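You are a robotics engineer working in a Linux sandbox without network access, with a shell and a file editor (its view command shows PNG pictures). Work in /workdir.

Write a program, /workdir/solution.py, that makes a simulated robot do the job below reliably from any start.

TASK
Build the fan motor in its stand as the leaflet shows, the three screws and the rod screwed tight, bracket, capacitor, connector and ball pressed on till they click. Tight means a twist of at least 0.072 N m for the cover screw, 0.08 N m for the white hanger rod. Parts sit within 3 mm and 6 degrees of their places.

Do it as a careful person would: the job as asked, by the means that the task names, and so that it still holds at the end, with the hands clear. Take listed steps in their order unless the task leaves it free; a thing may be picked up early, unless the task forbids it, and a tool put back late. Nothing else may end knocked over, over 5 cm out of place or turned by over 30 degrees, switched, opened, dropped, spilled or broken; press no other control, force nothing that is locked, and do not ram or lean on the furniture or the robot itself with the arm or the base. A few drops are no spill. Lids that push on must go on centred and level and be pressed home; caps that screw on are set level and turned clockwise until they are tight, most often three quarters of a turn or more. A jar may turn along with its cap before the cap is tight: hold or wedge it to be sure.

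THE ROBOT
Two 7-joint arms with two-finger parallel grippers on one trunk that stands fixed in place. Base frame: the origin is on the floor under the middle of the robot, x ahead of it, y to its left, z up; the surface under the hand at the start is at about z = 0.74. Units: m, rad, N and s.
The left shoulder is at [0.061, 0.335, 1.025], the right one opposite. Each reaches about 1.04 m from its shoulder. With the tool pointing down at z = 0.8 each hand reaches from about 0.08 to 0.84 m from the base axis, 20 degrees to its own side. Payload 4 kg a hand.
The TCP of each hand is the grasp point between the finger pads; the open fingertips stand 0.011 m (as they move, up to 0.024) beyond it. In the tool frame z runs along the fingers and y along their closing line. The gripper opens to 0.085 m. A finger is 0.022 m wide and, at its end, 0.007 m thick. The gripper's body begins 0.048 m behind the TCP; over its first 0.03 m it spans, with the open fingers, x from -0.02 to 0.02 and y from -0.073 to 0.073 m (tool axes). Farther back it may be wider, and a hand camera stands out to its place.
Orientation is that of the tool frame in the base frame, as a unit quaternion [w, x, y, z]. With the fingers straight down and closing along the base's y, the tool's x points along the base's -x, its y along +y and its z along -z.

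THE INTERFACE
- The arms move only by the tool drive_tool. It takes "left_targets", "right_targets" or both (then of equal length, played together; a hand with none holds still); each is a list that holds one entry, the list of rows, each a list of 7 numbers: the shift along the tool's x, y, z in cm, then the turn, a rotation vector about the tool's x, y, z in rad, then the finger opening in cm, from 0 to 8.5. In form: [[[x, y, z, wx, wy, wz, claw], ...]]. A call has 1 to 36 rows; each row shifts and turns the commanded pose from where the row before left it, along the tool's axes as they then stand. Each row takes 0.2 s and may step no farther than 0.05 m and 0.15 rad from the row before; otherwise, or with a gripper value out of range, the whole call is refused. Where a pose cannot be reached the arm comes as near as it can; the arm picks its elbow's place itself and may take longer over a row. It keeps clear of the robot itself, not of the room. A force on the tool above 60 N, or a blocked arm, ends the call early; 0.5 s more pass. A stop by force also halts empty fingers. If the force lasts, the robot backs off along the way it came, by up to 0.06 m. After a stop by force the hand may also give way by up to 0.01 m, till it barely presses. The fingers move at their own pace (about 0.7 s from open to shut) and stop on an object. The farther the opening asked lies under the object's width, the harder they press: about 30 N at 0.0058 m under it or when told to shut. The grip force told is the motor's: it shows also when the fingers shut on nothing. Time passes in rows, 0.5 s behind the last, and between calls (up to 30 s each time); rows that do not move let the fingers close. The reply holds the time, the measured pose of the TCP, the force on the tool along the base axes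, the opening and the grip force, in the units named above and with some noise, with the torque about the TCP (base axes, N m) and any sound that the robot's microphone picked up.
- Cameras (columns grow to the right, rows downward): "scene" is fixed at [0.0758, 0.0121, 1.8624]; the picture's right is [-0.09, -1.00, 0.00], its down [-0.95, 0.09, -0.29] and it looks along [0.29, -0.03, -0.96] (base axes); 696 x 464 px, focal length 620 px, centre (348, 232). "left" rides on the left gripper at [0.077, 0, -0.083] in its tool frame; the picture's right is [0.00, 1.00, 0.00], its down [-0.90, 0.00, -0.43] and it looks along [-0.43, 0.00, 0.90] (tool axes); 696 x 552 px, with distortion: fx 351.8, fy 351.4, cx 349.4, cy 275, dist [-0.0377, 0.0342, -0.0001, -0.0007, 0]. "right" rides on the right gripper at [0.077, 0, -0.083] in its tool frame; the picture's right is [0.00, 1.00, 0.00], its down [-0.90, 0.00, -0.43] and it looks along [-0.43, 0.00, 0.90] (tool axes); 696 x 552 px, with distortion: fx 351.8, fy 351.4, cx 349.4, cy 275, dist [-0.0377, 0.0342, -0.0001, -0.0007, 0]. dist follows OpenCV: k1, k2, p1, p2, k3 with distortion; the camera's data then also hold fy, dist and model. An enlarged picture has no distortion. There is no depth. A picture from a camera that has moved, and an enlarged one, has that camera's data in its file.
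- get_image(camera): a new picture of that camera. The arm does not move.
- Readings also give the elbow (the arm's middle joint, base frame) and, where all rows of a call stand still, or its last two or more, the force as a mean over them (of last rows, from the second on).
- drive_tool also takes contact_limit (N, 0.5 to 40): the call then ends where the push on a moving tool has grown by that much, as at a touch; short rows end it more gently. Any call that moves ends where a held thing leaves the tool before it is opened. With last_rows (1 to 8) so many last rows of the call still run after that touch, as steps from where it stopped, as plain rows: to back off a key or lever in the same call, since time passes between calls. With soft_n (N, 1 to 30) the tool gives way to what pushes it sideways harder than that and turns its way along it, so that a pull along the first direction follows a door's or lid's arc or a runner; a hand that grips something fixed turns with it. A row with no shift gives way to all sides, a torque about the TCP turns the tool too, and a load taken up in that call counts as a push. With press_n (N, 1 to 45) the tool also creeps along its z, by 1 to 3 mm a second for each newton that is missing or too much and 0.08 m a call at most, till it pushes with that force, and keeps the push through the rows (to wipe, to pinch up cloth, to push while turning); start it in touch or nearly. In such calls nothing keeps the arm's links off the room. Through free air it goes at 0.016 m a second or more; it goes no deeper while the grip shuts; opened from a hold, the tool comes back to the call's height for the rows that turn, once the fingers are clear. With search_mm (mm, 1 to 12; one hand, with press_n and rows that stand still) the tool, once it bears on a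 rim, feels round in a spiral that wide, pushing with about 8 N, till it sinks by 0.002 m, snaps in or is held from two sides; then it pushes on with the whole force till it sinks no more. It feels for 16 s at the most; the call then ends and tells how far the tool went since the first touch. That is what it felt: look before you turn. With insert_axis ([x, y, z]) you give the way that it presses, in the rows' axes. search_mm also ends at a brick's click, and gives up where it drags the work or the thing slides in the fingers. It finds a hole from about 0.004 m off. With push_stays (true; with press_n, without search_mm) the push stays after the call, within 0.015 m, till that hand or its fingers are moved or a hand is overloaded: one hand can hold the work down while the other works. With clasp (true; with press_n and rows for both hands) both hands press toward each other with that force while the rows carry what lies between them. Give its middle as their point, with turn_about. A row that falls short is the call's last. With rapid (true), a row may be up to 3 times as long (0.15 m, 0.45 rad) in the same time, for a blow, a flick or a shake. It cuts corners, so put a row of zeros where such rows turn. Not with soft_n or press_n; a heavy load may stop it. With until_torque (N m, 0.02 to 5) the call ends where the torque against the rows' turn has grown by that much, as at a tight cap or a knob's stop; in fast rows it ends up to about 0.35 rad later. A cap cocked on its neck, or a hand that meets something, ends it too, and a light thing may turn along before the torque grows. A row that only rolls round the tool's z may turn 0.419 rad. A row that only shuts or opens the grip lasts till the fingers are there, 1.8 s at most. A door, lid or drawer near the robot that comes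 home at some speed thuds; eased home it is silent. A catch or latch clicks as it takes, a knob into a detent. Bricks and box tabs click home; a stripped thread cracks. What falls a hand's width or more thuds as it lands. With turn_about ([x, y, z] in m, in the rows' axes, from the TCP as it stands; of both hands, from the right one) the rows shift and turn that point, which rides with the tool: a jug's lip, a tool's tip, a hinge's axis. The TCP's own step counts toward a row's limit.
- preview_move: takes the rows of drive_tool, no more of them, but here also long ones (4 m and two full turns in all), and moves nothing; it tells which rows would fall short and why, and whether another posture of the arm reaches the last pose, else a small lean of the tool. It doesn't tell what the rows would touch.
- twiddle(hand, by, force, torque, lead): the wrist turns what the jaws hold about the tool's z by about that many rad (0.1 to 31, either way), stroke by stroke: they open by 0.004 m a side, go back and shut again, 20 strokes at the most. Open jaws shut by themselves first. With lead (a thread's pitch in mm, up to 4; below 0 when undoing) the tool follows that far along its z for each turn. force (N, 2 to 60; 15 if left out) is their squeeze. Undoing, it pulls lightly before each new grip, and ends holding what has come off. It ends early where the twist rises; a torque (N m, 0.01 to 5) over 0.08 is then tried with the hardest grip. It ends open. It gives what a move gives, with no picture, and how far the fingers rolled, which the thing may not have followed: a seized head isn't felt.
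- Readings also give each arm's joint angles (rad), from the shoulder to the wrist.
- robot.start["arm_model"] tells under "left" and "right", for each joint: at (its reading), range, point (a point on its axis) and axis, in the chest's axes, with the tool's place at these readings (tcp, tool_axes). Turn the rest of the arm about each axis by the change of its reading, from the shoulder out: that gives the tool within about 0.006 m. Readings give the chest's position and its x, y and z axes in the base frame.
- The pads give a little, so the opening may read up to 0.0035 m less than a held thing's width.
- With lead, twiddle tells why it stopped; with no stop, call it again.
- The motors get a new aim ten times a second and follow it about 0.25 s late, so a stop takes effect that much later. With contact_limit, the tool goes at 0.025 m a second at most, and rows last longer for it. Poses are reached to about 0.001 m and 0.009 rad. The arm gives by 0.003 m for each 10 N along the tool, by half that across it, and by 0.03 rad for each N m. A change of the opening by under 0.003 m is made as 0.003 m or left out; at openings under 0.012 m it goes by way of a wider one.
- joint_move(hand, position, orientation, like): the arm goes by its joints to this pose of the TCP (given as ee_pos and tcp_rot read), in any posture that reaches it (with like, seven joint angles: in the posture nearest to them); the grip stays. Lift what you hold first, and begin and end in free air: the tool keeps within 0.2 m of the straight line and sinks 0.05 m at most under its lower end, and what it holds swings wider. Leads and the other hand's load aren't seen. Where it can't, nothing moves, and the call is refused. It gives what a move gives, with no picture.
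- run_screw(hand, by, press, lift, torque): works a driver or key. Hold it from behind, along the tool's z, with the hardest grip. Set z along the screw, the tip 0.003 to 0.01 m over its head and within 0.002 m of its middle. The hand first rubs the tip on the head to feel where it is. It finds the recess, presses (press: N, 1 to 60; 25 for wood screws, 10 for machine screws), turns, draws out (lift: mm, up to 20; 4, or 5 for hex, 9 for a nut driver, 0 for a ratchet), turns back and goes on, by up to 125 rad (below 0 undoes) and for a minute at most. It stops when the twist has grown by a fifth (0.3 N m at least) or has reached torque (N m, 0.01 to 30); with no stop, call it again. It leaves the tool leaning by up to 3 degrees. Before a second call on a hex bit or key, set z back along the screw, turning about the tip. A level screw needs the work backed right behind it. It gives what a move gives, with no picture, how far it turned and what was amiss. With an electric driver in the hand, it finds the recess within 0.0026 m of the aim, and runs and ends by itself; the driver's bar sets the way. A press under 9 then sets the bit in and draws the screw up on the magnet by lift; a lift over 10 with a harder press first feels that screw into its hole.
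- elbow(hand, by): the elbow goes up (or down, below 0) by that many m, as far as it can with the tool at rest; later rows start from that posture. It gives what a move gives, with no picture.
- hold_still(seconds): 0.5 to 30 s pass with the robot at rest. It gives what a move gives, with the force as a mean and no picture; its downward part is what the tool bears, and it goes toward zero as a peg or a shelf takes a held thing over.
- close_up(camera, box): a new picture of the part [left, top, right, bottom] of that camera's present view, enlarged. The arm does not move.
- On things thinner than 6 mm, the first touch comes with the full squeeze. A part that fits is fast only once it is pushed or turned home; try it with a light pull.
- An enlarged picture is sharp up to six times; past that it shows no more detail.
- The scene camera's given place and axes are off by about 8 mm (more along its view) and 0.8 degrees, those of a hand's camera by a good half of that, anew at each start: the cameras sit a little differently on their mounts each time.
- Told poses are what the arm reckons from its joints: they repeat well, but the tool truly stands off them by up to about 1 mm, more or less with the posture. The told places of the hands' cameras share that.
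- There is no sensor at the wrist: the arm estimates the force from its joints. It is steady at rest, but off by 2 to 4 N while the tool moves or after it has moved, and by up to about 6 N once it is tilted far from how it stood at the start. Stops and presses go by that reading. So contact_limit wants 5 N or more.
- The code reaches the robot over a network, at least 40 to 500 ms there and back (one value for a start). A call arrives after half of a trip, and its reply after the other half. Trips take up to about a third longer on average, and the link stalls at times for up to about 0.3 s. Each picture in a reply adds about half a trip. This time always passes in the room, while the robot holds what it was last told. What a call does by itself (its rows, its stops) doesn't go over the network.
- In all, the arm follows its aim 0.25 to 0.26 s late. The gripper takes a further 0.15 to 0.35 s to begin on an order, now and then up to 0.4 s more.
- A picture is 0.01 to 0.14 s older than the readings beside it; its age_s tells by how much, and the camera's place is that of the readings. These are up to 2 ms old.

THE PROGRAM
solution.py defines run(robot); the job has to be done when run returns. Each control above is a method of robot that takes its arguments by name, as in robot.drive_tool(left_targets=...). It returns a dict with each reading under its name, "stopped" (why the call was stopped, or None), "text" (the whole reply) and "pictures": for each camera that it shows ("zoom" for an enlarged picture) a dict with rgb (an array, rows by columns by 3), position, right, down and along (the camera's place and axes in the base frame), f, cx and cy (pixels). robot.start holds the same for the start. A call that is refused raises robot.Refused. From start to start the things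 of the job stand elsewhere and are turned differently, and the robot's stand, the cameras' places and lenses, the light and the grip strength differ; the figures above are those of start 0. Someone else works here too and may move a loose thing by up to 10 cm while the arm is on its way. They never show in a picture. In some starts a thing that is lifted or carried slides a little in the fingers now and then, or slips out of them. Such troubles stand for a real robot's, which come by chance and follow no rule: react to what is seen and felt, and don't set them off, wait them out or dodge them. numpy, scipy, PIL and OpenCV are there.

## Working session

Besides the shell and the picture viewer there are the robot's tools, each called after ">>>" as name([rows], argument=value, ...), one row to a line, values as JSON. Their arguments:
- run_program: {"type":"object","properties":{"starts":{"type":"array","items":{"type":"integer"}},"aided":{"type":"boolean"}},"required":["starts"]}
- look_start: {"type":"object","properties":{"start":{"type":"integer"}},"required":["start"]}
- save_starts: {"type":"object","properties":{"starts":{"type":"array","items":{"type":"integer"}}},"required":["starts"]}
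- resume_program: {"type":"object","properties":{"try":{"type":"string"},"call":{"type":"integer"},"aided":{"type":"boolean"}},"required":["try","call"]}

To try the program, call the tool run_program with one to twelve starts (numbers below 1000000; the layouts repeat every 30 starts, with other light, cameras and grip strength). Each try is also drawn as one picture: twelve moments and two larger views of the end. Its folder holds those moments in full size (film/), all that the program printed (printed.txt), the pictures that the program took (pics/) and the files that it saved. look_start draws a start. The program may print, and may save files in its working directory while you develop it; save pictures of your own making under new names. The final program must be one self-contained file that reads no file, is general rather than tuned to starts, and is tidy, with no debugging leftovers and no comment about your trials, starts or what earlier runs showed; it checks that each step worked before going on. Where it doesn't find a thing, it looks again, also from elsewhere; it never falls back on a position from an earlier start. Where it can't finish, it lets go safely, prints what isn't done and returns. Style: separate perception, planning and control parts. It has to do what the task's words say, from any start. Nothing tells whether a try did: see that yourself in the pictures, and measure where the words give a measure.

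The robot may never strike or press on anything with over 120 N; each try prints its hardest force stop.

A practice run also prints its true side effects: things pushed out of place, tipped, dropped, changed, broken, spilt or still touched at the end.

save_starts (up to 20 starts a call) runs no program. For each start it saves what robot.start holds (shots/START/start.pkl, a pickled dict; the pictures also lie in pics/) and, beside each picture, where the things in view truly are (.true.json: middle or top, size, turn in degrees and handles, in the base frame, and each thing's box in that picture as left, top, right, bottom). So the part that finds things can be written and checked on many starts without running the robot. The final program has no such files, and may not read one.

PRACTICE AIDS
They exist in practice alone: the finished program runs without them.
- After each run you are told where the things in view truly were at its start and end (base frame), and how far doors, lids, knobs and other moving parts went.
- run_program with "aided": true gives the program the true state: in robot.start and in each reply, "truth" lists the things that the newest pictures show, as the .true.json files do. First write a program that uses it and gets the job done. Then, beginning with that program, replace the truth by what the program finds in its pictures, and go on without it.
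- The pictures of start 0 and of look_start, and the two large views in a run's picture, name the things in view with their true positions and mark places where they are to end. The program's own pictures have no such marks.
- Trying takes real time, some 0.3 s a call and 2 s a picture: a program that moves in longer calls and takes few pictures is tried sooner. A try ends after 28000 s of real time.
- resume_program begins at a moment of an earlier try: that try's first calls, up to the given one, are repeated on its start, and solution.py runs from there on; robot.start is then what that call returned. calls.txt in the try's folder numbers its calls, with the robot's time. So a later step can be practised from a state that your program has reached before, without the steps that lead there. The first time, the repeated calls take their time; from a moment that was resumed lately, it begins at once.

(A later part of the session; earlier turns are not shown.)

```bash
cd /workdir && cat src/e_planning.py
```

```text
# ======================================================================================
# Planning
# ======================================================================================

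class Failure(Exception):
    """A step did not work out."""


WRIST_TO_TCP, ARM_REACH, ARM_FOLDED = 0.3095, 0.712, 0.27


class Linkage:
    """Kinematics of one arm."""

    def __init__(self, model, chest, side):
        self.chest, self.side, self.limits = chest, side, np.array(model['range'])
        self.at, self.points, self.axes = np.array(model['at']), np.array(model['point']), unit(np.array(model['axis']))
        self.shoulder = chest @ np.r_[self.points[0, :2], self.points[1, 2]]
        self.tool = Pose(model['tcp'], orthonormal(np.array(model['tool_axes']).T))

    def forward(self, joints):
        p, R, points, axes = self.chest.p, self.chest.R, [], []
        for point, axis, angle in zip(self.points, self.axes, joints - self.at):
            points.append(p + R @ point)
            axes.append(R @ axis)
            R = R @ turn(axis * angle)
            p = points[-1] - R @ point
        return Pose(p, R) @ self.tool, np.array(points), np.array(axes)

    def wrist(self, tool):
        """The way from the shoulder to the wrist."""
        return tool.p - tool.axis * WRIST_TO_TCP - self.shoulder

    def azimuth(self, point):
        return bearing_of(point - self.shoulder)

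    def roll(self, tool):
        """How far the hand's camera is turned from the side away from the shoulder."""
        return wrap(lean_and_bearing(tool)[1] - bearing_of(self.wrist(tool)))

    def spans(self, tool):
        return ARM_FOLDED < length(self.wrist(tool)) < ARM_REACH

    def posture(self, goal):
        """Joint angles that reach the goal with the elbow up, or None."""
        if not self.spans(goal):
            return None
        joints = np.array([-self.side * bearing_of(self.wrist(goal)), 0.5, 0, 1.6, 0, 1.1, -self.side * self.roll(goal)])
        for _ in range(20):
            pose, points, axes = self.forward(joints)
            error = np.r_[goal.p - pose.p, turn_vector(goal.R @ pose.R.T)]
            if length(error) < 3 * MM:
                return joints if np.all(np.abs(joints) < self.limits[:, 1] - 0.1) else None
            jacobian = np.vstack([np.cross(axes, pose.p - points).T, axes.T]) * [1, 1, 0, 1, 1, 1, 1]
            step = np.linalg.solve(jacobian.T @ jacobian + 1e-4 * np.eye(7), jacobian.T @ error)
            joints += step * min(1, 0.5 / np.abs(step).max())
        return None

    def reaches(self, *goals):
        return all(map(self.spans, goals)) and all(self.posture(goal) is not None for goal in goals)

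    def drawn_in(self, tool):
        """The pose, brought towards the shoulder as far as the arm needs."""
        wrist = self.wrist(tool)
        excess = np.hypot(*wrist[:2]) - np.sqrt(max((ARM_REACH - 5 * MM) ** 2 - wrist[2] ** 2, 0))
        return tool.shifted(-heading(bearing_of(wrist)) * max(excess, 0))

    def line(self, start, goal, step, turn_step=0.14):
        """Poses on the straight way to the goal, rolling the way that the wrist has room for."""
        (lean, bearing), (new_lean, new_bearing) = lean_and_bearing(start), lean_and_bearing(goal)
        roll = wrap(new_bearing - bearing)
        if abs(roll) > 0.3:
            roll = bearing_of(self.wrist(goal)) + self.roll(goal) - bearing_of(self.wrist(start)) - self.roll(start)
        shift, tip = goal.p - start.p, new_lean - lean
        count = int(max(length(shift) / step, (abs(roll) + length(tip)) / turn_step)) + 1
        weights = np.ones(count) if count < 3 else np.r_[0.4, np.ones(count), 0.4]
        return [Pose(start.p + t * shift, turn(lean + t * tip) @ pointing_down(Z, bearing + t * roll).R)
                for t in np.cumsum(weights) / weights.sum()]


class Scene:
    """What is known to be where."""

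    def __init__(self):
        self.motor = None       # the lower cover's pose
        self.loose, self.fixtures, self.built = [], [], {}

    @property
    def bench(self):
        return self.motor.p[2] - RIM_HEIGHT if self.motor else BENCH_TOP

    @property
    def things(self):
        return [*self.loose, *self.fixtures, *self.built.values()]

    def over_stand(self, point):
        return np.abs(point - self.motor.p)[:2].max() < 0.095

    def near(self, point, radius, but=None):
        return [thing for thing in self.things
                if thing is not but and length(thing.middle - point) < radius + thing.shape.size]

    def free_spots(self, shape, near, but=None):
        """Places on the boards with room round them, the best first."""
        spots_ = [self.motor.p * [1, 1, 0] + [x, y * side, self.bench + BOARD_HEIGHT] for side in (-1, 1)
                  for x in np.arange(-0.11, 0.11, 0.015) for y in np.arange(0.17, 0.42, 0.015)]
        others = [thing for thing in self.things if thing is not but]
        gaps = np.min([thing.distance(np.array(spots_) + Z * 7 * MM) for thing in others], axis=0) - shape.size
        merit = np.minimum(gaps, 0.045) - 0.08 * length(spots_ - near)
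        return [spots_[k] for k in np.argsort(-merit) if gaps[k] > 0.01]


def room(points, things, enough=0.03):
    """The least distance of the points from the things, as far as it is less than enough."""
    for thing in things:
        offsets = points - thing.middle
        near = points[np.einsum('ij,ij->i', offsets, offsets) < (thing.shape.size + max(enough, 0)) ** 2]
        if len(near):
            enough = min(enough, thing.distance(near).min())
    return enough


def crowding(gap, wanted):
    """The cost of having less room than wanted."""
    return 3 * max(0, 1 - gap / wanted) ** 2


def cheapest(options, judge):
    """The best of (cost, option) pairs. The judge gives a further cost and a result, or None for no good."""
    least, best = np.inf, None
    for cost, option in sorted(options, key=lambda pair: pair[0]):
        if cost >= least - 0.1:
            break
        verdict = judge(option)
        if verdict and cost + verdict[0] < least:
            least, best = cost + verdict[0], verdict[1]
    return least, best


def route(arm, start, goal, outline, things, floor):
    """Waypoints up, across and down for a hand whose outline, with what it holds, is given in its tool frame."""
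    def clear(a, b, margin):
        way = arm.line(a, b, 15 * MM, 0.15)
        points = np.vstack([pose @ outline for pose in way])
        return ((a is start or all(map(arm.spans, way)))
                and points[:, 2].min() > floor + margin and room(points, things, margin) >= margin)

    ends = min(min(room(pose @ outline, things), (pose @ outline)[:, 2].min() - floor) for pose in (start, goal))
    slight = min(ends - MM, 2 * MM)
    near = length((goal.p - start.p)[:2]) < 15 * MM and np.trace(goal.R.T @ start.R) > 2.97
    for margin in (20 * MM, 8 * MM):
        for height in max(start.p[2], goal.p[2]) + np.array([0, 0.02, 0.04, 0.07, 0.1, 0.14, 0.19, 0.25, 0.32]):
            up, over = (arm.drawn_in(pose.shifted(Z * (height - pose.p[2]))) for pose in (start, goal))
            if clear(up, over, slight if near else margin) and clear(start, up, slight) and clear(over, goal, slight):
                return [pose for pose, last in ((up, start), (over, goal)) if length(pose.p - last.p) > MM] + [goal]
    raise Failure(f'there is no free way to {goal.p.round(3)}')


def viewpoint(arm, wish, outline, things, point, distance, slant, drawback):
    """A tool pose from which the hand's camera sees the point from that distance and slant; if it can be,
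    with the camera on the side of the wished bearing, and at a place that has little drawback."""
    azimuth = arm.azimuth(point)

    def judge(option):
        bearing, lean, farther = option
        eye = point + (distance + farther) * (heading(bearing) * np.sin(slant) + Z * np.cos(slant))
        tool = pointing_down(Z, bearing)
        tool = leaning(tool.shifted(eye - tool @ CAMERA_ON_TOOL.p), bearing, max(slant - 32 * DEG, 0), eye)
        tool = leaning(tool, azimuth + np.pi, lean, eye)
        seen = (tool @ CAMERA_ON_TOOL).inv() @ point
        if not arm.spans(tool) or not -0.45 < seen[1] / seen[2] < 0.33 or abs(seen[0] / seen[2]) > 0.5:
            return None
        way_down = np.vstack([tool @ outline + Z * lift for lift in (0, 0.06, 0.12)])
        if room(way_down, things) < 15 * MM or not arm.reaches(tool):
            return None
        return drawback(eye), tool

    bearings = [wish] + [azimuth + k * 20 * DEG for k in range(-8, 9)]
    options = [(1.5 * abs(wrap(bearing - wish)) + 2 * lean + 12 * farther, (bearing, lean, farther))
               for bearing in bearings for lean in np.arange(0, 41, 8) * DEG for farther in (0, 0.03, 0.07, 0.12)]
    tool = cheapest(options, judge)[1]
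    if tool is None:
        raise Failure(f'{point.round(3)} cannot be looked at')
    return tool


def plan_look(arm, outline, things, point, distance, slant, bearing):
    """A viewpoint from which nothing hides the point."""
    others = [thing for thing in things if thing.distance(point[None])[0] > 12 * MM]
    return viewpoint(arm, bearing, outline, things, point, distance, slant,
                     lambda eye: 2 * any(thing.hides(point[None], eye)[0] for thing in others))


def plan_side_look(arm, outline, things, part, holder):
    """A viewpoint that shows much of a part in the holder's fingers, and across the sight of the holder's camera."""
    own_sight = unit(holder.pose @ CAMERA_ON_TOOL.p - part.middle)

    def drawback(eye):
        edges = part.pose @ part.shape.outline(part.pose.inv() @ eye)[:, :3]
        return 4 * holder.hides(edges, eye).mean() + 2 * max(unit(eye - part.middle) @ own_sight, 0) ** 2

    return viewpoint(arm, arm.side * 110 * DEG, outline, things, part.middle, 0.23 + part.shape.size, 58 * DEG, drawback)


# A way to take a thing that rests in one of its lies. Figures are in mm, in the frame of its footing: the
# width between the pads, the heights that the fingertips may have, the point between them and its shifts
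# along the pads, and the bearings of the camera's side in degrees.
Hold = namedtuple('Hold', 'width tips centre shifts bearings leans', defaults=[(0, 0), (0,), range(0, 360, 15), 30])
Grasp = namedtuple('Grasp', 'hand tool width opening')

ACROSS_X, ACROSS_Y = (90, 270), (0, 180)

# Holds with which an upright part can be put into the motor.
WORKING_HOLDS = {
    BEARING: [Hold(35, (2.5, 4.5, 7))],
    RING: [Hold(11, (1.5,), 56.5 * heading((k + 90) * DEG)[:2], bearings=(k, k + 180), leans=0) for k in range(0, 360, 20)],
    STATOR: [Hold(14.8, (62, 72), leans=50)],
    SPACER: [Hold(21.5, (1.8, 3.5, 5.5), leans=40)],
    UPPER_COVER: [Hold(45, (25.5, 28))],
    SCREW: [Hold(8.8, (12.5,), leans=0)],
    COLLAR: [Hold(21.5, (5, 8, 11), shifts=(0, -6, 6))],
    BRACKET: [Hold(21.6, (4.5, 7), bearings=[k + j for k in ACROSS_X for j in (0, -15, 15, -30, 30)])],
    CAPACITOR: [Hold(34, (10, 14), bearings=ACROSS_X, shifts=(0, -5, 5))],
    CONNECTOR: [Hold(28, (8.5, 11), bearings=ACROSS_X, shifts=(0, -5, 5))],
    ROD: [Hold(21.8, (72,))],
    BELL: [Hold(32, (58, 61))],
    BALL: [Hold(46.8, (8, 12))],
}

# Holds for a part that has fallen over. A screw is taken by its foot, to be passed to the other hand. The other
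# parts are taken near their tops with the fingers aslant, to be stood upright.
FALLEN_HOLDS = {
    SCREW: [Hold(5, (0.7,), (-13, 0), bearings=ACROSS_Y, leans=0)],
    SPACER: [Hold(21.5, (8, 9.5), (5.7, 0), bearings=ACROSS_Y, leans=55)],
    COLLAR: [Hold(21.5, (8, 9.5), (x, 0), bearings=ACROSS_Y, leans=55) for x in (4, 7)],
    CAPACITOR: [Hold(34, (8, 10), (0, -6), bearings=ACROSS_X, leans=55)],
    CONNECTOR: [Hold(28, (8, 10), (0, -4.5), bearings=ACROSS_X, leans=55)],
    ROD: [Hold(21.8, (8, 10), (10, 0), bearings=ACROSS_Y, leans=55)],
}

# Holds that only serve to lay a part down where there is more room; upright and fallen.
SHIFTING_HOLDS = {
    (RING, False): [hold._replace(tips=(8.5,)) for hold in WORKING_HOLDS[RING]],
    (SCREW, True): [Hold(8.8, (0.7, 2.5), (x, 0), bearings=ACROSS_Y, leans=10) for x in (0, 8, 15)]
    + [Hold(20, (0.7,), bearings=ACROSS_X, shifts=(0, -7, 7), leans=10)],
    (BRACKET, False): [Hold(39.4, (1.5,), (0, y), bearings=ACROSS_X) for y in (0, -25, 25)],
    (CAPACITOR, False): [Hold(16, (12, 18), bearings=ACROSS_Y, shifts=(0, -10, 10))],
    (CAPACITOR, True): [Hold(34, (3, 8, 11), bearings=ACROSS_X, shifts=(0, -10, 10, -16, 16)),
                        Hold(26, (3, 8, 11), bearings=ACROSS_Y, shifts=(0, -10, 10, -18, 18))],
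    (CONNECTOR, False): [Hold(16, (8, 12), bearings=ACROSS_Y, shifts=(0, -10, 10))],
    (CONNECTOR, True): [Hold(18, (3, 8, 11), bearings=ACROSS_Y, shifts=(0, -10, 10))],
}


def tool_poses(holds, footing):
    """All tool poses that the holds allow, with their costs and widths."""
    for hold in holds:
        width, leans = hold.width * MM, range(-hold.leans, hold.leans + 1, 10)
        for (rank, tips), shift, bearing, lean in itertools.product(enumerate(hold.tips), hold.shifts, hold.bearings, leans):
            contact = np.r_[hold.centre, tips + 4] * MM + heading(bearing * DEG) * shift * MM
            tool = pointing_down(contact + Z * (finger_length(width) - 4 * MM), bearing * DEG)
            tool = footing @ leaning(tool, bearing * DEG, lean * DEG, contact)
            yield 0.3 * rank + 0.08 * abs(shift) + 0.05 * abs(lean) + 1.2 * angle_between(tool.axis, -Z), tool, width


def plan_grasp(hands, thing, holds, scene, ground, sequel, whim):
    """The best grasp of a thing. The sequel gives the cost of going on from a grasp, or None; the whim
    gives a cost by chance, so that a grasp that has failed is not tried over and over."""
    others = scene.near(thing.middle, 0.2, but=thing)
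    hands = [hand for hand in hands if hand.oversees(thing.middle)]

    def judge(grasp):
        hand, tool, width, opening = grasp
        if not hand.arm.spans(tool):
            return None
        wide, shut = gripper(tool, opening).skin, gripper(tool, width + 2 * MM).skin
        sunk = wide + tool.axis * (finger_length(width) - finger_length(opening))
        if ground.distance(sunk).min() < 0.4 * MM or room(shut, [thing], MM) < -0.4 * MM:
            return None
        gap = room(np.vstack([wide, shut]), others, 6 * MM)
        if gap > 0.8 * MM:
            gap = room(np.vstack([wide + Z * lift * MM for lift in (0, 5, 12, 24, 45)]), [thing, *others], gap)
        if gap < 0.8 * MM or not hand.arm.reaches(tool, above(tool, thing)):
            return None
        further = sequel(grasp)
        return None if further is None else (further + crowding(gap, 5 * MM), grasp)

    options = [(cost + 0.25 * abs(hand.arm.roll(tool)) + 0.4 * narrow + hand.reluctance(thing.middle) + whim(),
                Grasp(hand, tool, width, width + play * MM))
               for cost, tool, width in tool_poses(holds, thing.footing) for hand in hands
               for narrow, play in enumerate((14, 8, 4.5))]
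    return cheapest(options, judge)[1]


def cost_of_righting(grasp, thing):
    """The cost of standing a fallen thing upright with a grasp, or None if the gripper would meet the ground."""
    tool = thing.pose.inv() @ grasp.tool
    gap, lean = gripper(tool, grasp.width + 8 * MM).skin[:, 2].min(), angle_between(tool.axis, -Z)
    if gap < 1.5 * MM or lean > 58 * DEG:
        return None
    return crowding(gap, 4 * MM) + 3 * lean


def above(tool, thing):
    """The pose from which the fingers go down over a thing, and to which they lift it."""
    return tool.shifted(Z * max(thing.skin[:, 2].max() + 0.035 - tool.p[2], 0.03))


def plan_setting(arm, carried, opening, seat, things, rise, slack, turns, now=None):
    """The best tool pose for putting a part on its seat, given its pose in the tool. The part comes down from
    that rise, and the fingers may be stopped as far above as the slack. The hand's camera is best on the side
    away from the other hand."""
    def judge(tool):
        if not arm.spans(tool):
            return None
        outline = gripper(tool, opening).skin
        gap = room(np.vstack([outline + Z * lift for lift in np.linspace(slack, rise, 4)]), things, 3 * MM)
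        highest = tool.shifted(Z * max(rise, 0.045))
        if gap < -0.3 * MM or not arm.reaches(tool, highest):
            return None
        return crowding(gap + MM, 4 * MM) + 0.5 * crowding(ARM_REACH - length(arm.wrist(highest)), 0.03), tool

    yaws = np.arange(turns or 18) * 2 * np.pi / (turns or 18)
    tools = [seat @ upright((0, 0, 0), yaw) @ carried.inv() for yaw in yaws]
    if now:
        tools = sorted(tools, key=lambda tool: -np.trace(tool.R.T @ now.R))[:1]
    return cheapest([(0.25 * abs(arm.roll(tool)) + 0.4 * (1 - arm.side * tool.R[1, 0]), tool) for tool in tools], judge)


def plan_laying(hand, resting, scene, useful):
    """The tool pose for laying a held part down so that it rests in that way; if it can be, where the part
    will be of use as it then lies."""
    shape, carried, width = hand.load
    options = []
    for rank, place in enumerate(scene.free_spots(shape, hand.pose.p)[:72:6]):
        for yaw in np.arange(8) * np.pi / 4:
            tool = upright(place, yaw) @ resting @ carried.inv()
            wrist_out = max(-tool.axis @ heading(hand.arm.azimuth(place)), 0)
            options.append((0.2 * rank + 0.25 * abs(hand.arm.roll(tool)) + wrist_out, tool))

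    def judge(tool):
        outline = np.vstack([gripper(tool, width + 8 * MM).skin, tool @ carried @ shape.skin])
        gap = room(np.vstack([outline, outline + Z * 0.03]), scene.things, 0.015)
        if gap < 4 * MM or not hand.arm.reaches(tool, tool.shifted(Z * 0.05)):
            return None
        return crowding(gap, 0.015) + 3 * (not useful(Thing(shape, tool @ carried))), tool

    tool = cheapest(options, judge)[1]
    if tool is None:
        raise Failure(f'there is no room to lay down the {shape.name}')
    return tool


def plan_meeting(giver, taker, scene, fits):
    """Where one hand shows the top of a part to the other, each leaning to its own side; and the taker's
    pose in the part's frame. The taker closes across the giver's fingers."""
    shape, carried, width = giver.load
    hold, things = WORKING_HOLDS[shape][0], scene.things
    inward = carried.inv().axis * [1, 1, 0]
    taken_width = hold.width * MM
    origin = Z * (hold.tips[0] * MM + finger_length(taken_width))
    bearings = bearing_of(inward) + np.array([-1, 1]) * np.pi / 2

    def judge(option):
        spot, towards, lean, bearing = option
        top = heading(towards) * np.sin(lean) + Z * np.cos(lean)
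        fingers = heading(towards) * np.cos(lean) - Z * np.sin(lean)
        R = np.c_[fingers, np.cross(top, fingers), top] @ turn(-Z * bearing_of(inward))
        part, grip = Pose(spot - R @ shape.middle, R), pointing_down(origin, bearing)
        showing, taking = part @ carried.inv(), part @ grip
        if not (giver.arm.spans(showing) and taker.arm.spans(taking)):
            return None
        giving, outline = gripper(showing, width + 8 * MM), gripper(taking, taken_width + 10 * MM).skin
        gap = room(np.vstack([giving.skin, outline]), things, 0.04)
        if gap < 0.02 or room(outline, [giving], MM) < 0 or outline[:, 2].min() < scene.bench + 0.04:
            return None
        if not (giver.arm.reaches(showing) and taker.arm.reaches(taking, *backed_off(taking))) or not fits(grip):
            return None
        return crowding(gap, 0.04) + 0.25 * (abs(giver.arm.roll(showing)) + abs(taker.arm.roll(taking))), (showing, grip)

    spots_ = [scene.motor.p + [x, y, z] for x in (-0.1, -0.03, 0.04) for y in (-0.3, -0.2, 0.2) for z in (0.04, 0.08, 0.13)]
    options = [(12 * (spot[2] - scene.bench) + 3 * abs(spot[1]) + abs(swerve) + 2 * abs(lean - 45) * DEG,
                (spot, taker.side * np.pi / 2 + swerve, lean * DEG, bearing))
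               for spot in spots_ for swerve in (0, -0.4, 0.4) for lean in (45, 35, 55) for bearing in bearings]
    return cheapest(options, judge)[1]


def backed_off(taking):
    """Two poses from which the taker looks at a part that is shown to it; it goes in from the second."""
    return taking @ Pose([-0.05, 0, -0.06]), taking @ Pose([0, 0, -0.035])


# How fingertips push on a part in the motor: their opening and the height of the part's top, in mm.
PUSHES = {BEARING: (18, 11), STATOR: (0, 104), SPACER: (17.5, 10), UPPER_COVER: (26, 36.6), SCREW: (0, 20),
          COLLAR: (17.5, 18), BRACKET: (25, 3), CAPACITOR: (0, 26), CONNECTOR: (0, 18), ROD: (0, 118), BALL: (20, 22)}


def plan_push(hands, step, scene):
    """The hand that sets its fingertips on a seated part, its pose there, its opening and the rise it starts from."""
    opening, top = np.array(PUSHES[step.shape]) * MM
    carried = pointing_down(Z * (top + finger_length(opening)), np.pi / 2).inv()
    rise = depth_of(step) + 6 * MM
    for hand in hands:
        tool = plan_setting(hand.arm, carried, opening, scene.built[step.name].pose, scene.things, rise, MM, 0)[1]
        if tool:
            return hand, tool, opening, rise
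    raise Failure(f'the {step.name} is out of reach')


SCREW_PITCH, ROD_PITCH = 0.8 * MM, 1.5 * MM
WRIST_ROLL = 2.8


def plan_screw_strokes(hands, screw, motor):
    """The hand that turns a screw, how far beside its TCP it holds the head, and the bearings between which
    it turns. In long strokes the head is held near the pads' edge, so that they stay clear of the cover's dome."""
    def judge(option):
        hand, offset, middle = option
        roll = hand.arm.roll(screw_tool(screw, offset, middle, 0))
        first, last = middle + min(np.pi / 2, WRIST_ROLL - roll), middle - min(np.pi / 2, WRIST_ROLL + roll)
        if not hand.arm.reaches(*(screw_tool(screw, offset, b, 0.025) for b in (first, middle, last))):
            return None
        return last - first + np.pi, (hand, offset, first, middle, last)

    outward = bearing_of(screw.p - motor.p)
    plan = cheapest([(0.5 * rank + length(screw.p - hand.arm.shoulder), (hand, offset, middle))
                     for rank, hand in enumerate(hands)
                     for offset, middle in ((-6.5 * MM, outward), (6.5 * MM, outward + np.pi))], judge)[1]
    if not plan:
        raise Failure('the screw is out of reach')
    return plan


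def screw_tool(screw, offset, bearing, lift):
    """The tool pose with its fingertips that far above the underside of a seated screw's head."""
    return pointing_down(screw.p - heading(bearing) * offset + Z * (15 * MM + finger_length(9 * MM) + lift), bearing)


def plan_rod_turning(hands, rod, bracket, things):
    """The hand that turns the rod with its pose, and the hand that holds the bracket's end with its pose."""
    def judge(option):
        turner, holder, tilt, flip = option
        turning = pointing_down(rod.p + Z * 0.108, turner.arm.azimuth(rod.p))
        contact, towards = np.array([0, holder.side * 28, 6]) * MM, holder.side * np.pi / 2
        holding = bracket @ leaning(pointing_down(contact + Z * 16 * MM, towards + flip), towards, tilt, contact)
        waiting = holding @ Pose(-Z * 0.05)
        gap = room(np.vstack([gripper(pose, 56 * MM).skin for pose in (holding, waiting)]), things, 5 * MM)
        if gap < 2 * MM or not turner.arm.reaches(turning.shifted(Z * 0.04)) or not holder.arm.reaches(holding, waiting):
            return None
        return crowding(gap, 5 * MM), (turner, turning, holder, holding)

    plan = cheapest([(4 * length(rod.p - turner.arm.shoulder) + flip / 2 + abs(tilt - 60) * DEG,
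                      (turner, holder, tilt * DEG, flip))
                     for turner, holder in (hands, hands[::-1]) for tilt in (60, 50, 70) for flip in (0, np.pi)], judge)[1]
    if not plan:
        raise Failure('the rod is out of reach')
    return plan


# A step of the leaflet. The part is set on its mate, at that offset (mm), and enters at the height of the mouth.
# It counts as in when it stops within the entry above its seat; from within the drop it slides in by itself.
Step = namedtuple('Step', 'name shape mate offset mouth entry drop finish')


def leaflet_steps():
    screws = [Step(f'screw {k + 1}', SCREW, 'upper cover', (*(EAR_RADIUS / MM * heading(angle))[:2], -4.7), 10.3, 7.5, 7.5,
                   'tighten screw') for k, angle in enumerate(EAR_ANGLES)]
    return [
        Step('lower bearing', BEARING, 'lower cover', (0, 0, -23.5), -16, 6, 6, None),
        Step('rotor ring', RING, 'lower cover', (0, 0, -7), 0, 8, 8, None),
        Step('stator', STATOR, 'lower bearing', (0, 0, 2.5), 23, 2.5, 2.5, None),
        Step('spacer', SPACER, 'stator', (0, 0, 33), 104, 2.5, 50, None),
        Step('upper bearing', BEARING, 'stator', (0, 0, 43), 104, 2.5, 40, None),
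        Step('upper cover', UPPER_COVER, 'lower cover', (0, 0, 0), 72, 2.5, 5, None),
        *screws,
        Step('collar', COLLAR, 'stator', (0, 0, 54), 104, 2, 30, None),
        Step('bracket', BRACKET, 'stator', (0, 0, 72), 104, 4, 12, 'snap'),
        Step('capacitor', CAPACITOR, 'bracket', (0, 26, 3), 9, 4, 4, 'snap'),
        Step('connector', CONNECTOR, 'bracket', (0, -26, 3), 9, 4, 4, 'snap'),
        Step('rod', ROD, 'stator', (0, 0, 87), 104, 12, 12, 'tighten rod'),
        Step('bell', BELL, 'rod', (0, 0, -23), 118, 18, 50, None),
        Step('ball', BALL, 'rod', (0, 0, 100), 118, 6, 6, 'snap'),
    ]


def seat_of(step, scene):
    """Where a part is to end: under the place where it enters its mate, and square with the motor."""
    mate = scene.built[step.mate]
    x, y, z = np.array(step.offset) * MM
    mouth = mate.pose @ np.array([x, y, step.mouth * MM])
    return upright([*mouth[:2], mate.pose.p[2] + z], mate.pose.yaw if mate.shape.turns else scene.motor.yaw)


def depth_of(step):
    """How far a part goes in."""
    return (step.mouth - step.offset[2]) * MM


def rise_of(step):
    """How far above its seat a part waits, and is looked at, before it goes in."""
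    return depth_of(step) + 14 * MM
```

```bash
cd /workdir && cat src/f_control.py
```

```text
# ======================================================================================
# Control: the arms
# ======================================================================================

ARM_GIVE = 0.3 * MM     # for each newton along the tool

Load = namedtuple('Load', 'shape pose width')    # a held part, with its pose in the tool frame


class Link:
    """Passes calls on to the robot and keeps its latest readings."""

    def __init__(self, robot):
        self.robot, self.readings, self.snapped = robot, robot.start, False

    def act(self, control, **arguments):
        try:
            self.readings = getattr(self.robot, control)(**arguments)
        except self.robot.Refused as refusal:
            raise Failure(f'{control} was refused: {refusal}')
        self.snapped |= any('heard' in line and ('snap' in line or 'click' in line)
                            for line in self.readings['text'].splitlines())
        return self.readings


class Hand:
    """One arm with its gripper and camera."""

    def __init__(self, link, name):
        self.link, self.name = link, name
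        self.side = 1 if name == 'left' else -1
        start = link.robot.start
        chest = Pose(start['chest position'], orthonormal(np.array(start['chest axes']).T))
        self.arm = Linkage(start['arm_model'][name], chest, self.side)
        self.home = pointing_down([0.30, 0.40 * self.side, 1.08], 0.2 * self.side)
        self.bias = np.zeros(3)     # added to told places, so that both hands agree on the motor
        self.camera_error, self.white = Pose(), np.ones(3)
        self.aim, self.claw, self.load = self.pose, self.opening, None

    def reading(self, what):
        return np.array(self.link.readings[f'{self.name}_{what}'])

    @property
    def pose(self):
        return Pose(self.reading('ee_pos') + self.bias, Rotation.from_quat(np.roll(self.reading('tcp_rot'), -1)).as_matrix())

    @property
    def opening(self):
        return float(self.reading('opening'))

    @property
    def body(self):
        return gripper(self.pose, self.opening)

    @property
    def carried(self):
        return Thing(self.load.shape, self.pose @ self.load.pose)

    @property
    def outline(self):
        """Points on the gripper and on what it holds, in the tool frame."""
        points = gripper(Pose(), max(self.opening, self.claw)).skin[::2]
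        return np.vstack([points, self.load.pose @ self.load.shape.skin[::3]]) if self.load else points

    def holds(self, width):
        return -4 * MM < self.opening - width < 2.5 * MM

    def oversees(self, point):
        return self.side * point[1] > 0 or length((point - self.arm.shoulder)[:2]) < 0.68

    def reluctance(self, point):
        """The cost of sending this hand to a point: it keeps to its own side."""
        return 4 * max(0, -self.side * point[1])

    def play(self, poses, rest=0, **options):
        """Runs through poses and openings row by row. Tells whether the robot ended that early."""
        rows, start = [], self.aim
        for goal in [*poses, *[None] * rest]:
            step = Pose()
            if isinstance(goal, Pose):
                step, self.aim = self.aim.inv() @ goal, goal
            elif goal is not None:
                self.claw = goal
            rows.append([*(step.p * 100).tolist(), *turn_vector(step.R).tolist(), min(float(self.claw), FULL_OPENING) * 100])
        for first in range(0, len(rows), 36):
            stop = self.link.act('drive_tool', **{f'{self.name}_targets': [rows[first:first + 36]]}, **options)['stopped']
            if stop:
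                course = unit(self.aim.p - start.p)
                on_line = self.aim.shifted(course * ((self.pose.p - self.aim.p) @ course))
                self.aim = on_line if "row's line" in stop else self.pose
                return True
        return False

    def move(self, goal, step=40 * MM, rest=0):
        """A straight move through free air. If the hand misses its aim, it takes its bearings and goes on."""
        if not (self.follow(goal, step, rest, 3 * MM) or self.follow(goal, step, rest, 8 * MM)):
            raise Failure(f'the {self.name} hand cannot reach {goal.p.round(3)}')

    def follow(self, goal, step, rest, tolerance):
        """Goes in legs short enough to keep the elbow up. Rows are relative, so each reading serves to correct
        the idea of where they have put the aim. Tells whether the hand kept to that aim."""
        poses = self.arm.line(self.aim, goal, step)
        legs = 1 + len(poses) // 16
        for number, leg in enumerate(np.array_split(poses, legs), 1):
            if self.play(leg, rest if number == legs else 0):
                raise Failure(f'the {self.name} hand was stopped: {self.link.readings["stopped"]}')
            miss = self.aim.inv() @ self.pose
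            if length(miss.p) > tolerance or length(turn_vector(miss.R)) > 0.1:
                self.aim = self.pose
                return False
            self.aim = self.aim @ Pose(0.4 * miss.p, turn(0.2 * turn_vector(miss.R)))
            if len(poses) > 5:
                self.raise_elbow()
        return True

    def back_off(self, way):
        self.move(self.aim @ Pose(-Z * way))

    def raise_elbow(self):
        sideways = unit(np.cross(Z, self.arm.wrist(self.pose)))
        if abs((self.reading('elbow') - self.arm.shoulder) @ sideways) > 0.12:
            self.link.act('elbow', hand=self.name, by=0.3)

    def swing_to(self, goal):
        """A move by the joints, high above the bench, into the posture with the elbow up."""
        self.link.act('joint_move', hand=self.name, position=(goal.p - self.bias).tolist(),
                      orientation=np.roll(Rotation.from_matrix(goal.R).as_quat(), 1).tolist(),
                      like=self.arm.posture(goal).tolist())
        self.aim = goal if length(self.pose.p - goal.p) < 3 * MM else self.pose

    def feel(self, goal, limit=7):
        """Goes towards the goal until the tool touches something. Tells whether it did."""
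        return self.play(self.arm.line(self.aim, goal, 4 * MM), contact_limit=limit)

    def push(self, force, stir=0.0, aside=0 * Z):
        """Presses straight down with that force for a while, and eases off. To stir, it goes round in a
        circle of that radius, about a point that may lie aside."""
        centre = self.aim.shifted(aside)
        circle_ = [centre, *(centre.shifted(stir * heading(k * np.pi / 4)) for k in range(10)), centre]
        if not self.play(circle_ if stir else [], 3 if stir else 8, press_n=force, insert_axis=(-Z @ self.aim.R).tolist()):
            pressed = self.pose
            self.aim = pressed.shifted(-Z * force * ARM_GIVE)
            self.play([pressed], rest=1)
        self.aim = self.pose

    def twiddle(self, angle, torque, lead=0.0):
        """Turns what is between the fingers clockwise. Tells whether the twist rose to that torque."""
        reply = self.link.act('twiddle', hand=self.name, by=angle, force=30, torque=torque, lead=lead / MM)
        self.aim, self.claw = self.pose, self.opening
        return 'torque asked' in (reply['stopped'] or '')

    def set_claw(self, opening):
        self.play([opening], rest=1)

    def spread(self):
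        """Takes the fingers out of the camera's sight with the next move."""
        self.claw = max(self.claw, 0.06)

    def picture(self, point, radius, others=()):
        """An enlarged picture of what lies within the radius round the point."""
        seen = (self.pose @ CAMERA_ON_TOOL @ self.camera_error).inv() @ point
        lens = self.link.robot.start['pictures'][self.name]
        size = np.array(lens['rgb'].shape[1::-1])
        ray = seen[:2] / seen[2]
        middle = np.array([lens['cx'], lens['cy']]) + lens['f'] * ray * (1 + lens['dist'][0] * ray @ ray)
        half = size * np.clip(radius * lens['f'] * length(seen) / seen[2] ** 2 / size[1], 1 / 12, 1 / 2)
        middle = np.clip(middle, half, size - half)
        reply = self.link.robot.close_up(camera=self.name, box=np.r_[middle - half, middle + half].tolist())
        picture = dict(reply['pictures']['zoom'])
        picture['position'] = picture['position'] + self.bias
        return View(picture, self.camera_error, self.white, [self.body, *others])
```

```bash
cd /workdir && sed -n 1,330p src/g_job.py
```

```text
# ======================================================================================
# Control: the job
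# ======================================================================================

MISSING = -3 * MM       # fingertips that get this far below a seated part's top have found no part
SEARCH = [0, 0] + [0.6 * MM * heading(k * np.pi / 2) for k in (0, 2, 1, 3)] + [1.3 * MM * heading(k + 0.5) for k in range(6)]


class Job:
    """Builds the motor."""

    def __init__(self, robot):
        self.link, self.scene = Link(robot), Scene()
        self.hands = Hand(self.link, 'left'), Hand(self.link, 'right')
        self.steps, self.done = leaflet_steps(), []
        self.lost, self.mistaken = [], []       # parts that have gone astray; sightings that were not borne out
        self.setbacks, self.chance = 0, np.random.default_rng(0)

    def whim(self):
        """A cost by chance, which grows with the setbacks in a step."""
        return 0.5 * self.setbacks * self.chance.random()

    # ---- Getting about ----

    def other(self, hand):
        return self.hands[hand is self.hands[0]]

    def by_nearness(self):
        return sorted(self.hands, key=lambda hand: length(hand.aim.p - self.scene.motor.p))

    def obstacles(self, hand):
        other = self.other(hand)
        return [*self.scene.things, other.body, *([other.carried] if other.load else [])]

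    def travel(self, hand, goal, rest=0):
        waypoints = route(hand.arm, hand.aim, goal, hand.outline, self.obstacles(hand), self.scene.bench + BOARD_HEIGHT)
        for pose in waypoints:
            hand.move(pose, rest=rest if pose is goal else 0)

    def park(self, hand):
        if length(hand.aim.p - hand.home.p) > 0.01:
            self.travel(hand, hand.home)

    def look(self, hand, point, radius=0.06, distance=0.19, slant=12, bearing=None):
        self.park(self.other(hand))
        bearing = hand.arm.azimuth(point) if bearing is None else bearing
        self.travel(hand, plan_look(hand.arm, hand.outline, self.obstacles(hand), point, distance, slant * DEG, bearing), 2)
        return hand.picture(point, radius)

    def look_twice(self, hand, thing):
        """Two close views of a thing, at different slants."""
        size = thing.shape.size
        hand.spread()
        views = [self.look(hand, thing.middle, max(0.06, 1.2 * size), 0.17 + 1.3 * size, slant) for slant in (12, 32)]
        for view in views:
            view.explain(self.scene.near(thing.middle, 0.1, but=thing))
        return views

    # ---- Finding things ----

    def set_up(self):
        for hand in self.hands[::-1]:
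            if self.scene.motor is None:
                hand.swing_to(hand.home)
        self.find_motor(self.hands[0])
        for hand in self.hands:
            self.calibrate(hand)
        self.scene.fixtures = [Thing(LEAFLET, self.scene.motor @ Pose([0.195, 0.078, -RIM_HEIGHT]))]
        self.note(self.survey([step.shape for step in self.steps] + [STRIP, DRIVER]))

    def find_motor(self, hand):
        for x, y in (0.44, 0.1), (0.36, 0.1), (0.4, -0.1), (0.44, 0.3):
            spot = np.array([x, y, 1.12])
            self.travel(hand, leaning(pointing_down(spot, 0), np.pi, 0.3, spot), 2)
            stand = find_stand(hand.picture(np.array([x + 0.06, y - 0.02, BENCH_TOP]), 0.22), BENCH_TOP)
            if stand:
                return self.note_motor(upright([*stand.p[:2], BENCH_TOP + RIM_HEIGHT], stand.yaw))
        raise Failure('the stand is not to be seen')

    def note_motor(self, pose):
        self.scene.motor, self.scene.built['lower cover'] = pose, Thing(LOWER_COVER, pose)

    def calibrate(self, hand):
        """Finds how the hand's camera sits, from three views of the stand that agree and a touch on its plate."""
        motor, sights, trio = self.scene.motor, [], None
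        for roll, distance in (0, 0.27), (-1.2, 0.2), (1.2, 0.2), (-0.7, 0.23), (0.7, 0.23), (0, 0.19):
            with contextlib.suppress(Failure):
                view = self.look(hand, motor.p, 0.1, distance, 14, hand.arm.azimuth(motor.p) + roll)
                stand = find_stand(view, self.scene.bench, (motor.p, 25 * MM))
                sights += [(view, stand)] if stand else []
            trio = min(itertools.combinations(sights, 3), key=lambda trio: calibrate(trio)[2], default=None)
            if trio and calibrate(trio)[2] < 0.7 * MM:
                break
        if not trio:
            raise Failure(f'the {hand.name} camera does not make out the stand')
        plate = calibrate(trio)[1] @ np.array([-0.09, 0, PLATE_HEIGHT - RIM_HEIGHT])
        hand.camera_error, seen, _ = calibrate(trio, self.feel_height(hand, plate) + RIM_HEIGHT - PLATE_HEIGHT)
        hand.white = white_of(*trio[0])
        if hand is self.hands[0]:
            self.note_motor(seen)
        else:
            hand.bias, hand.aim = hand.bias + motor.p - seen.p, hand.aim.shifted(motor.p - seen.p)

    def feel_height(self, hand, point):
        hand.set_claw(0)
        over = pointing_down(point + Z * 0.075, hand.arm.azimuth(point))
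        self.travel(hand, over)
        hand.move(over.shifted(-Z * 0.035))
        self.sink(hand, over.shifted(-Z * 0.07))
        height = hand.pose.p[2] - finger_length(0) + 0.3 * MM
        hand.move(over)
        hand.set_claw(0.06)
        return height

    def sink(self, hand, goal):
        """Goes down gently to the goal, or till the tool bears on something. Gives the way that was left."""
        for _ in range(4):
            before = hand.aim.p[2]
            if not hand.feel(goal):
                return 0.0
            self.check_load(hand)
            if before - hand.aim.p[2] < 1.2 * MM or hand.aim.p[2] - goal.p[2] < MM:
                break
        return hand.aim.p[2] - goal.p[2]

    def overview(self, hand, point, distance=0.345):
        """A view from high up, in a list; or an empty list where the hand cannot get to."""
        hand.spread()
        with contextlib.suppress(Failure):
            return [self.look(hand, np.r_[point[:2], self.scene.bench + BOARD_HEIGHT], 0.39 * distance, distance, 10)]
        return []

    def hand_for(self, point):
        return self.hands[int(point[1] < self.scene.motor.p[1])]

    def survey(self, shapes, xs=(-0.1, 0.11), ys=(0.19, 0.39)):
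        """Looks over the bench on both sides of the stand for things of these shapes."""
        views = [view for hand in self.hands[::-1] for row, y in enumerate(ys) for x in (xs[::-1] if row % 2 else xs)
                 for view in self.overview(hand, self.scene.motor.p + [x, y * hand.side, 0])]
        return self.recognise(views, shapes)

    def recognise(self, views, shapes):
        mistaken = [thing for thing in self.mistaken if thing.shape in shapes]
        return recognise(views, shapes, self.scene.bench, self.scene.things + mistaken)

    def note(self, things):
        for thing in things:
            (self.scene.fixtures if thing.shape in (STRIP, DRIVER) else self.scene.loose).append(thing)

    def search(self, shape, point=None):
        """Looks for a thing that is missing: first near the point where it was, then everywhere."""
        def nearby():
            hand = self.hand_for(point)
            return self.recognise(self.overview(hand, point, 0.36) + self.overview(hand, point, 0.23), [shape])

        def on_stand():
            hand, motor = self.by_nearness()[0], self.scene.motor
            hand.spread()
            views = [self.look(hand, motor.p, 0.11, 0.29, 16, hand.arm.azimuth(motor.p) + roll) for roll in (-1.3, 1.3)]
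            return find_on_stand(views, shape, motor, self.scene.things + self.mistaken)

        everywhere = functools.partial(self.survey, [shape])
        closely = functools.partial(self.survey, [shape], (-0.19, 0, 0.18), (0.07, 0.27, 0.47))
        if point is None:
            looks = closely, on_stand, everywhere
        elif self.scene.over_stand(point):
            looks = on_stand, nearby, everywhere, closely
        else:
            looks = nearby, everywhere, on_stand, closely
        for look in looks:
            found = look()
            if found:
                return self.note(found)
        self.mistaken.clear()

    def examine(self, hand, thing):
        """Measures a loose thing from close by. Gives it anew, with the ground that it rests on."""
        views, shape, bench = self.look_twice(hand, thing), thing.shape, self.scene.bench
        self.scene.loose.remove(thing)
        if self.scene.over_stand(thing.middle):
            seen, least, ground = perched(shape, thing.pose, views), FAIR_QUALITY, Level(bench + PLATE_HEIGHT)
        else:
            starts = [thing.pose] + sightings(views[0], shape, bench + BOARD_HEIGHT, 1, (thing.middle, 12 * MM))
            seen = finest(settle(shape, start, views, bench) for start in starts
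                          if possible(Thing(shape, start), self.scene.things))
            least, ground = LEAST_QUALITY, seen and Ground(views[0], seen.middle, bench)
        if seen is None or seen.quality < least:
            self.search(shape, thing.middle)
            self.mistaken.append(thing)
            raise Failure(f'the {shape.name} was not where it had been seen')
        seen = right_way_up(seen, views[0])
        self.scene.loose.append(seen)
        return seen, ground

    # ---- Taking things ----

    def fetch(self, step):
        """Gets the step's part into a hand that can put it in. Gives that hand."""
        for _ in range(4):
            thing = self.choose_part(step.shape)
            hand = self.hand_for(thing.middle)
            thing, ground = self.examine(hand, thing)
            grasp, purpose = self.choose_grasp(self.hands, thing, ground, step)
            if grasp.hand is not hand:
                hand = grasp.hand
                thing, ground = self.examine(hand, thing)
                grasp, purpose = self.choose_grasp([hand], thing, ground, step)
            self.pick(grasp, thing)
            if purpose == 'work':
                return hand
            if purpose == 'pass':
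                return self.pass_over(hand, step)
            self.lay_down(hand, step, purpose == 'right')
        raise Failure(f'the {step.shape.name} offers no hold')

    def choose_part(self, shape):
        """The loose part of that shape that is easiest to take."""
        if not any(thing.shape is shape for thing in self.scene.loose):
            strips = (thing.middle for thing in self.scene.fixtures if thing.shape is STRIP and shape is SCREW)
            self.search(shape, next(strips, None))
        things = [thing for thing in self.scene.loose if thing.shape is shape]
        if not things:
            raise Failure(f'no {shape.name} is to be found')
        return min(things, key=lambda thing: thing.pose.tilt + self.whim()
                   - 20 * room(thing.skin, self.scene.near(thing.middle, 0.05, but=thing)))

    def useful_grasp(self, hands, thing, ground, step):
        """A grasp with which to put the thing in, to pass it to the other hand or to right it; with that purpose."""
        def working(grasp):
            cost, tool = self.setting(grasp.hand, step, grasp.tool.inv() @ thing.pose, grasp.width, step.entry)
            return cost if tool else None

        if not thing.fallen:
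            purpose, sequel = 'work', working
        elif thing.shape is SCREW:
            purpose, sequel = 'pass', lambda _: 0
            carried = pointing_down(Z * 0.036, 0).inv()
            hands = [hand for hand in hands if self.setting(self.other(hand), step, carried, 9 * MM, step.entry)[1]]
        else:
            purpose, sequel = 'right', functools.partial(cost_of_righting, thing=thing)
        holds = (FALLEN_HOLDS if thing.fallen else WORKING_HOLDS)[thing.shape]
        grasp = plan_grasp(hands, thing, holds, self.scene, ground, sequel, self.whim)
        return grasp and (grasp, purpose)

    def choose_grasp(self, hands, thing, ground, step):
        """A useful grasp, or else one with which to shift the thing."""
        choice = self.useful_grasp(hands, thing, ground, step)
        if choice:
            return choice
        holds = SHIFTING_HOLDS.get((thing.shape, thing.fallen), []) + (FALLEN_HOLDS if thing.fallen else WORKING_HOLDS)[thing.shape]
        grasp = plan_grasp(hands, thing, holds, self.scene, ground, lambda _: 0, self.whim)
        if grasp:
            return grasp, 'shift'
        raise Failure(f'there is no room for the fingers at the {thing.shape.name}')

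    def pick(self, grasp, thing):
        hand, tool, width, opening = grasp
        over = above(tool, thing)
        hand.set_claw(opening)
        self.travel(hand, over, 2)
        view = hand.picture(thing.middle, max(0.05, 1.2 * thing.shape.size))
        view.explain(self.scene.near(thing.middle, 0.1, but=thing))
        seen = fit(thing.shape, thing.pose, [view], 1.5 * MM, LEVEL)
        if view.edge_score(thing.shape, seen)[0] < 0.15 or length(seen.p - thing.pose.p) > 3 * MM:
            raise Failure(f'the {thing.shape.name} has moved')
        to_the_floor = tool.p[2] - finger_length(width) - thing.skin[:, 2].min() < 1.2 * MM
        beyond = 3 * MM * to_the_floor
        if self.sink(hand, tool.shifted(-Z * beyond)) > beyond + 2.5 * MM:
            hand.move(over)
            raise Failure(f'the fingers met something at the {thing.shape.name}')
        hand.set_claw(0)
        if not hand.holds(width):
            hand.set_claw(opening)
            hand.move(over)
            raise Failure(f'the fingers missed the {thing.shape.name}')
        slip = (hand.pose.inv() @ tool.p) * [1, 0, not to_the_floor]
        hand.load = Load(thing.shape, (tool.inv() @ thing.pose).shifted(slip), width)
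        self.scene.loose.remove(thing)
        hand.move(over, 15 * MM)
        self.check_load(hand)

    def check_load(self, hand):
        if hand.load and not hand.holds(hand.load.width):
            raise Failure(f'the {hand.load.shape.name} has slipped from the fingers')

    def regard(self, hand):
        """Finds how the held part sits in the fingers, with the other hand's camera looking on from the side.
        Gives the view of the holding hand."""
        part, watcher, views = hand.carried, self.other(hand), []
        radius = max(0.045, 1.15 * part.shape.size)
        watcher.spread()
        with contextlib.suppress(Failure):
            self.travel(watcher, plan_side_look(watcher.arm, watcher.outline, self.obstacles(watcher), part, hand.body), 2)
            views.append(watcher.picture(part.middle, radius, [hand.body]))
        self.park(watcher)
        views.insert(0, hand.picture(part.pose.p, radius))
        self.check_load(hand)
        hand.load = hand.load._replace(pose=hand.pose.inv() @ held_pose(hand.carried, hand.pose, views))
        return views[0]

    def pass_over(self, giver, step):
        """Hands a part that is held by its foot to the other hand, which takes it by its top."""
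        taker, shape = self.other(giver), step.shape
        width = WORKING_HOLDS[shape][0].width * MM
        meeting = plan_meeting(giver, taker, self.scene, lambda grip: self.setting(taker, step, grip.inv(), width, step.entry)[1])
        if not meeting:
            raise Failure(f'the hands cannot meet to pass the {shape.name}')
        showing, grip = meeting
        self.travel(giver, showing, 2)
        taker.set_claw(0.05)
        views = []
        for pose in backed_off(giver.carried.pose @ grip):
            (taker.move if views else functools.partial(self.travel, taker))(pose, rest=2)
            views.append(taker.picture(giver.carried.middle, 0.055, [giver.body]))
        seen = spot(shape, giver.carried.pose, views, 4.5 * MM, swings(giver.pose.R[:, 1]))
        self.check_load(giver)
        if seen.quality < LEAST_QUALITY:
            raise Failure(f'the {taker.name} camera does not make out the {shape.name}')
        taking = seen.pose @ grip
        taker.set_claw(width + 9 * MM)
        taker.move(taking @ Pose(-Z * 0.015))
        taker.feel(taking)
        slip = (taker.pose.inv() @ taking.p) * [1, 0, 1]
        taker.set_claw(0)
        if not taker.holds(width) or slip[2] > 2.5 * MM:
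            taker.set_claw(width + 9 * MM)
            taker.back_off(0.05)
            raise Failure(f'the {taker.name} hand missed the {shape.name}')
```

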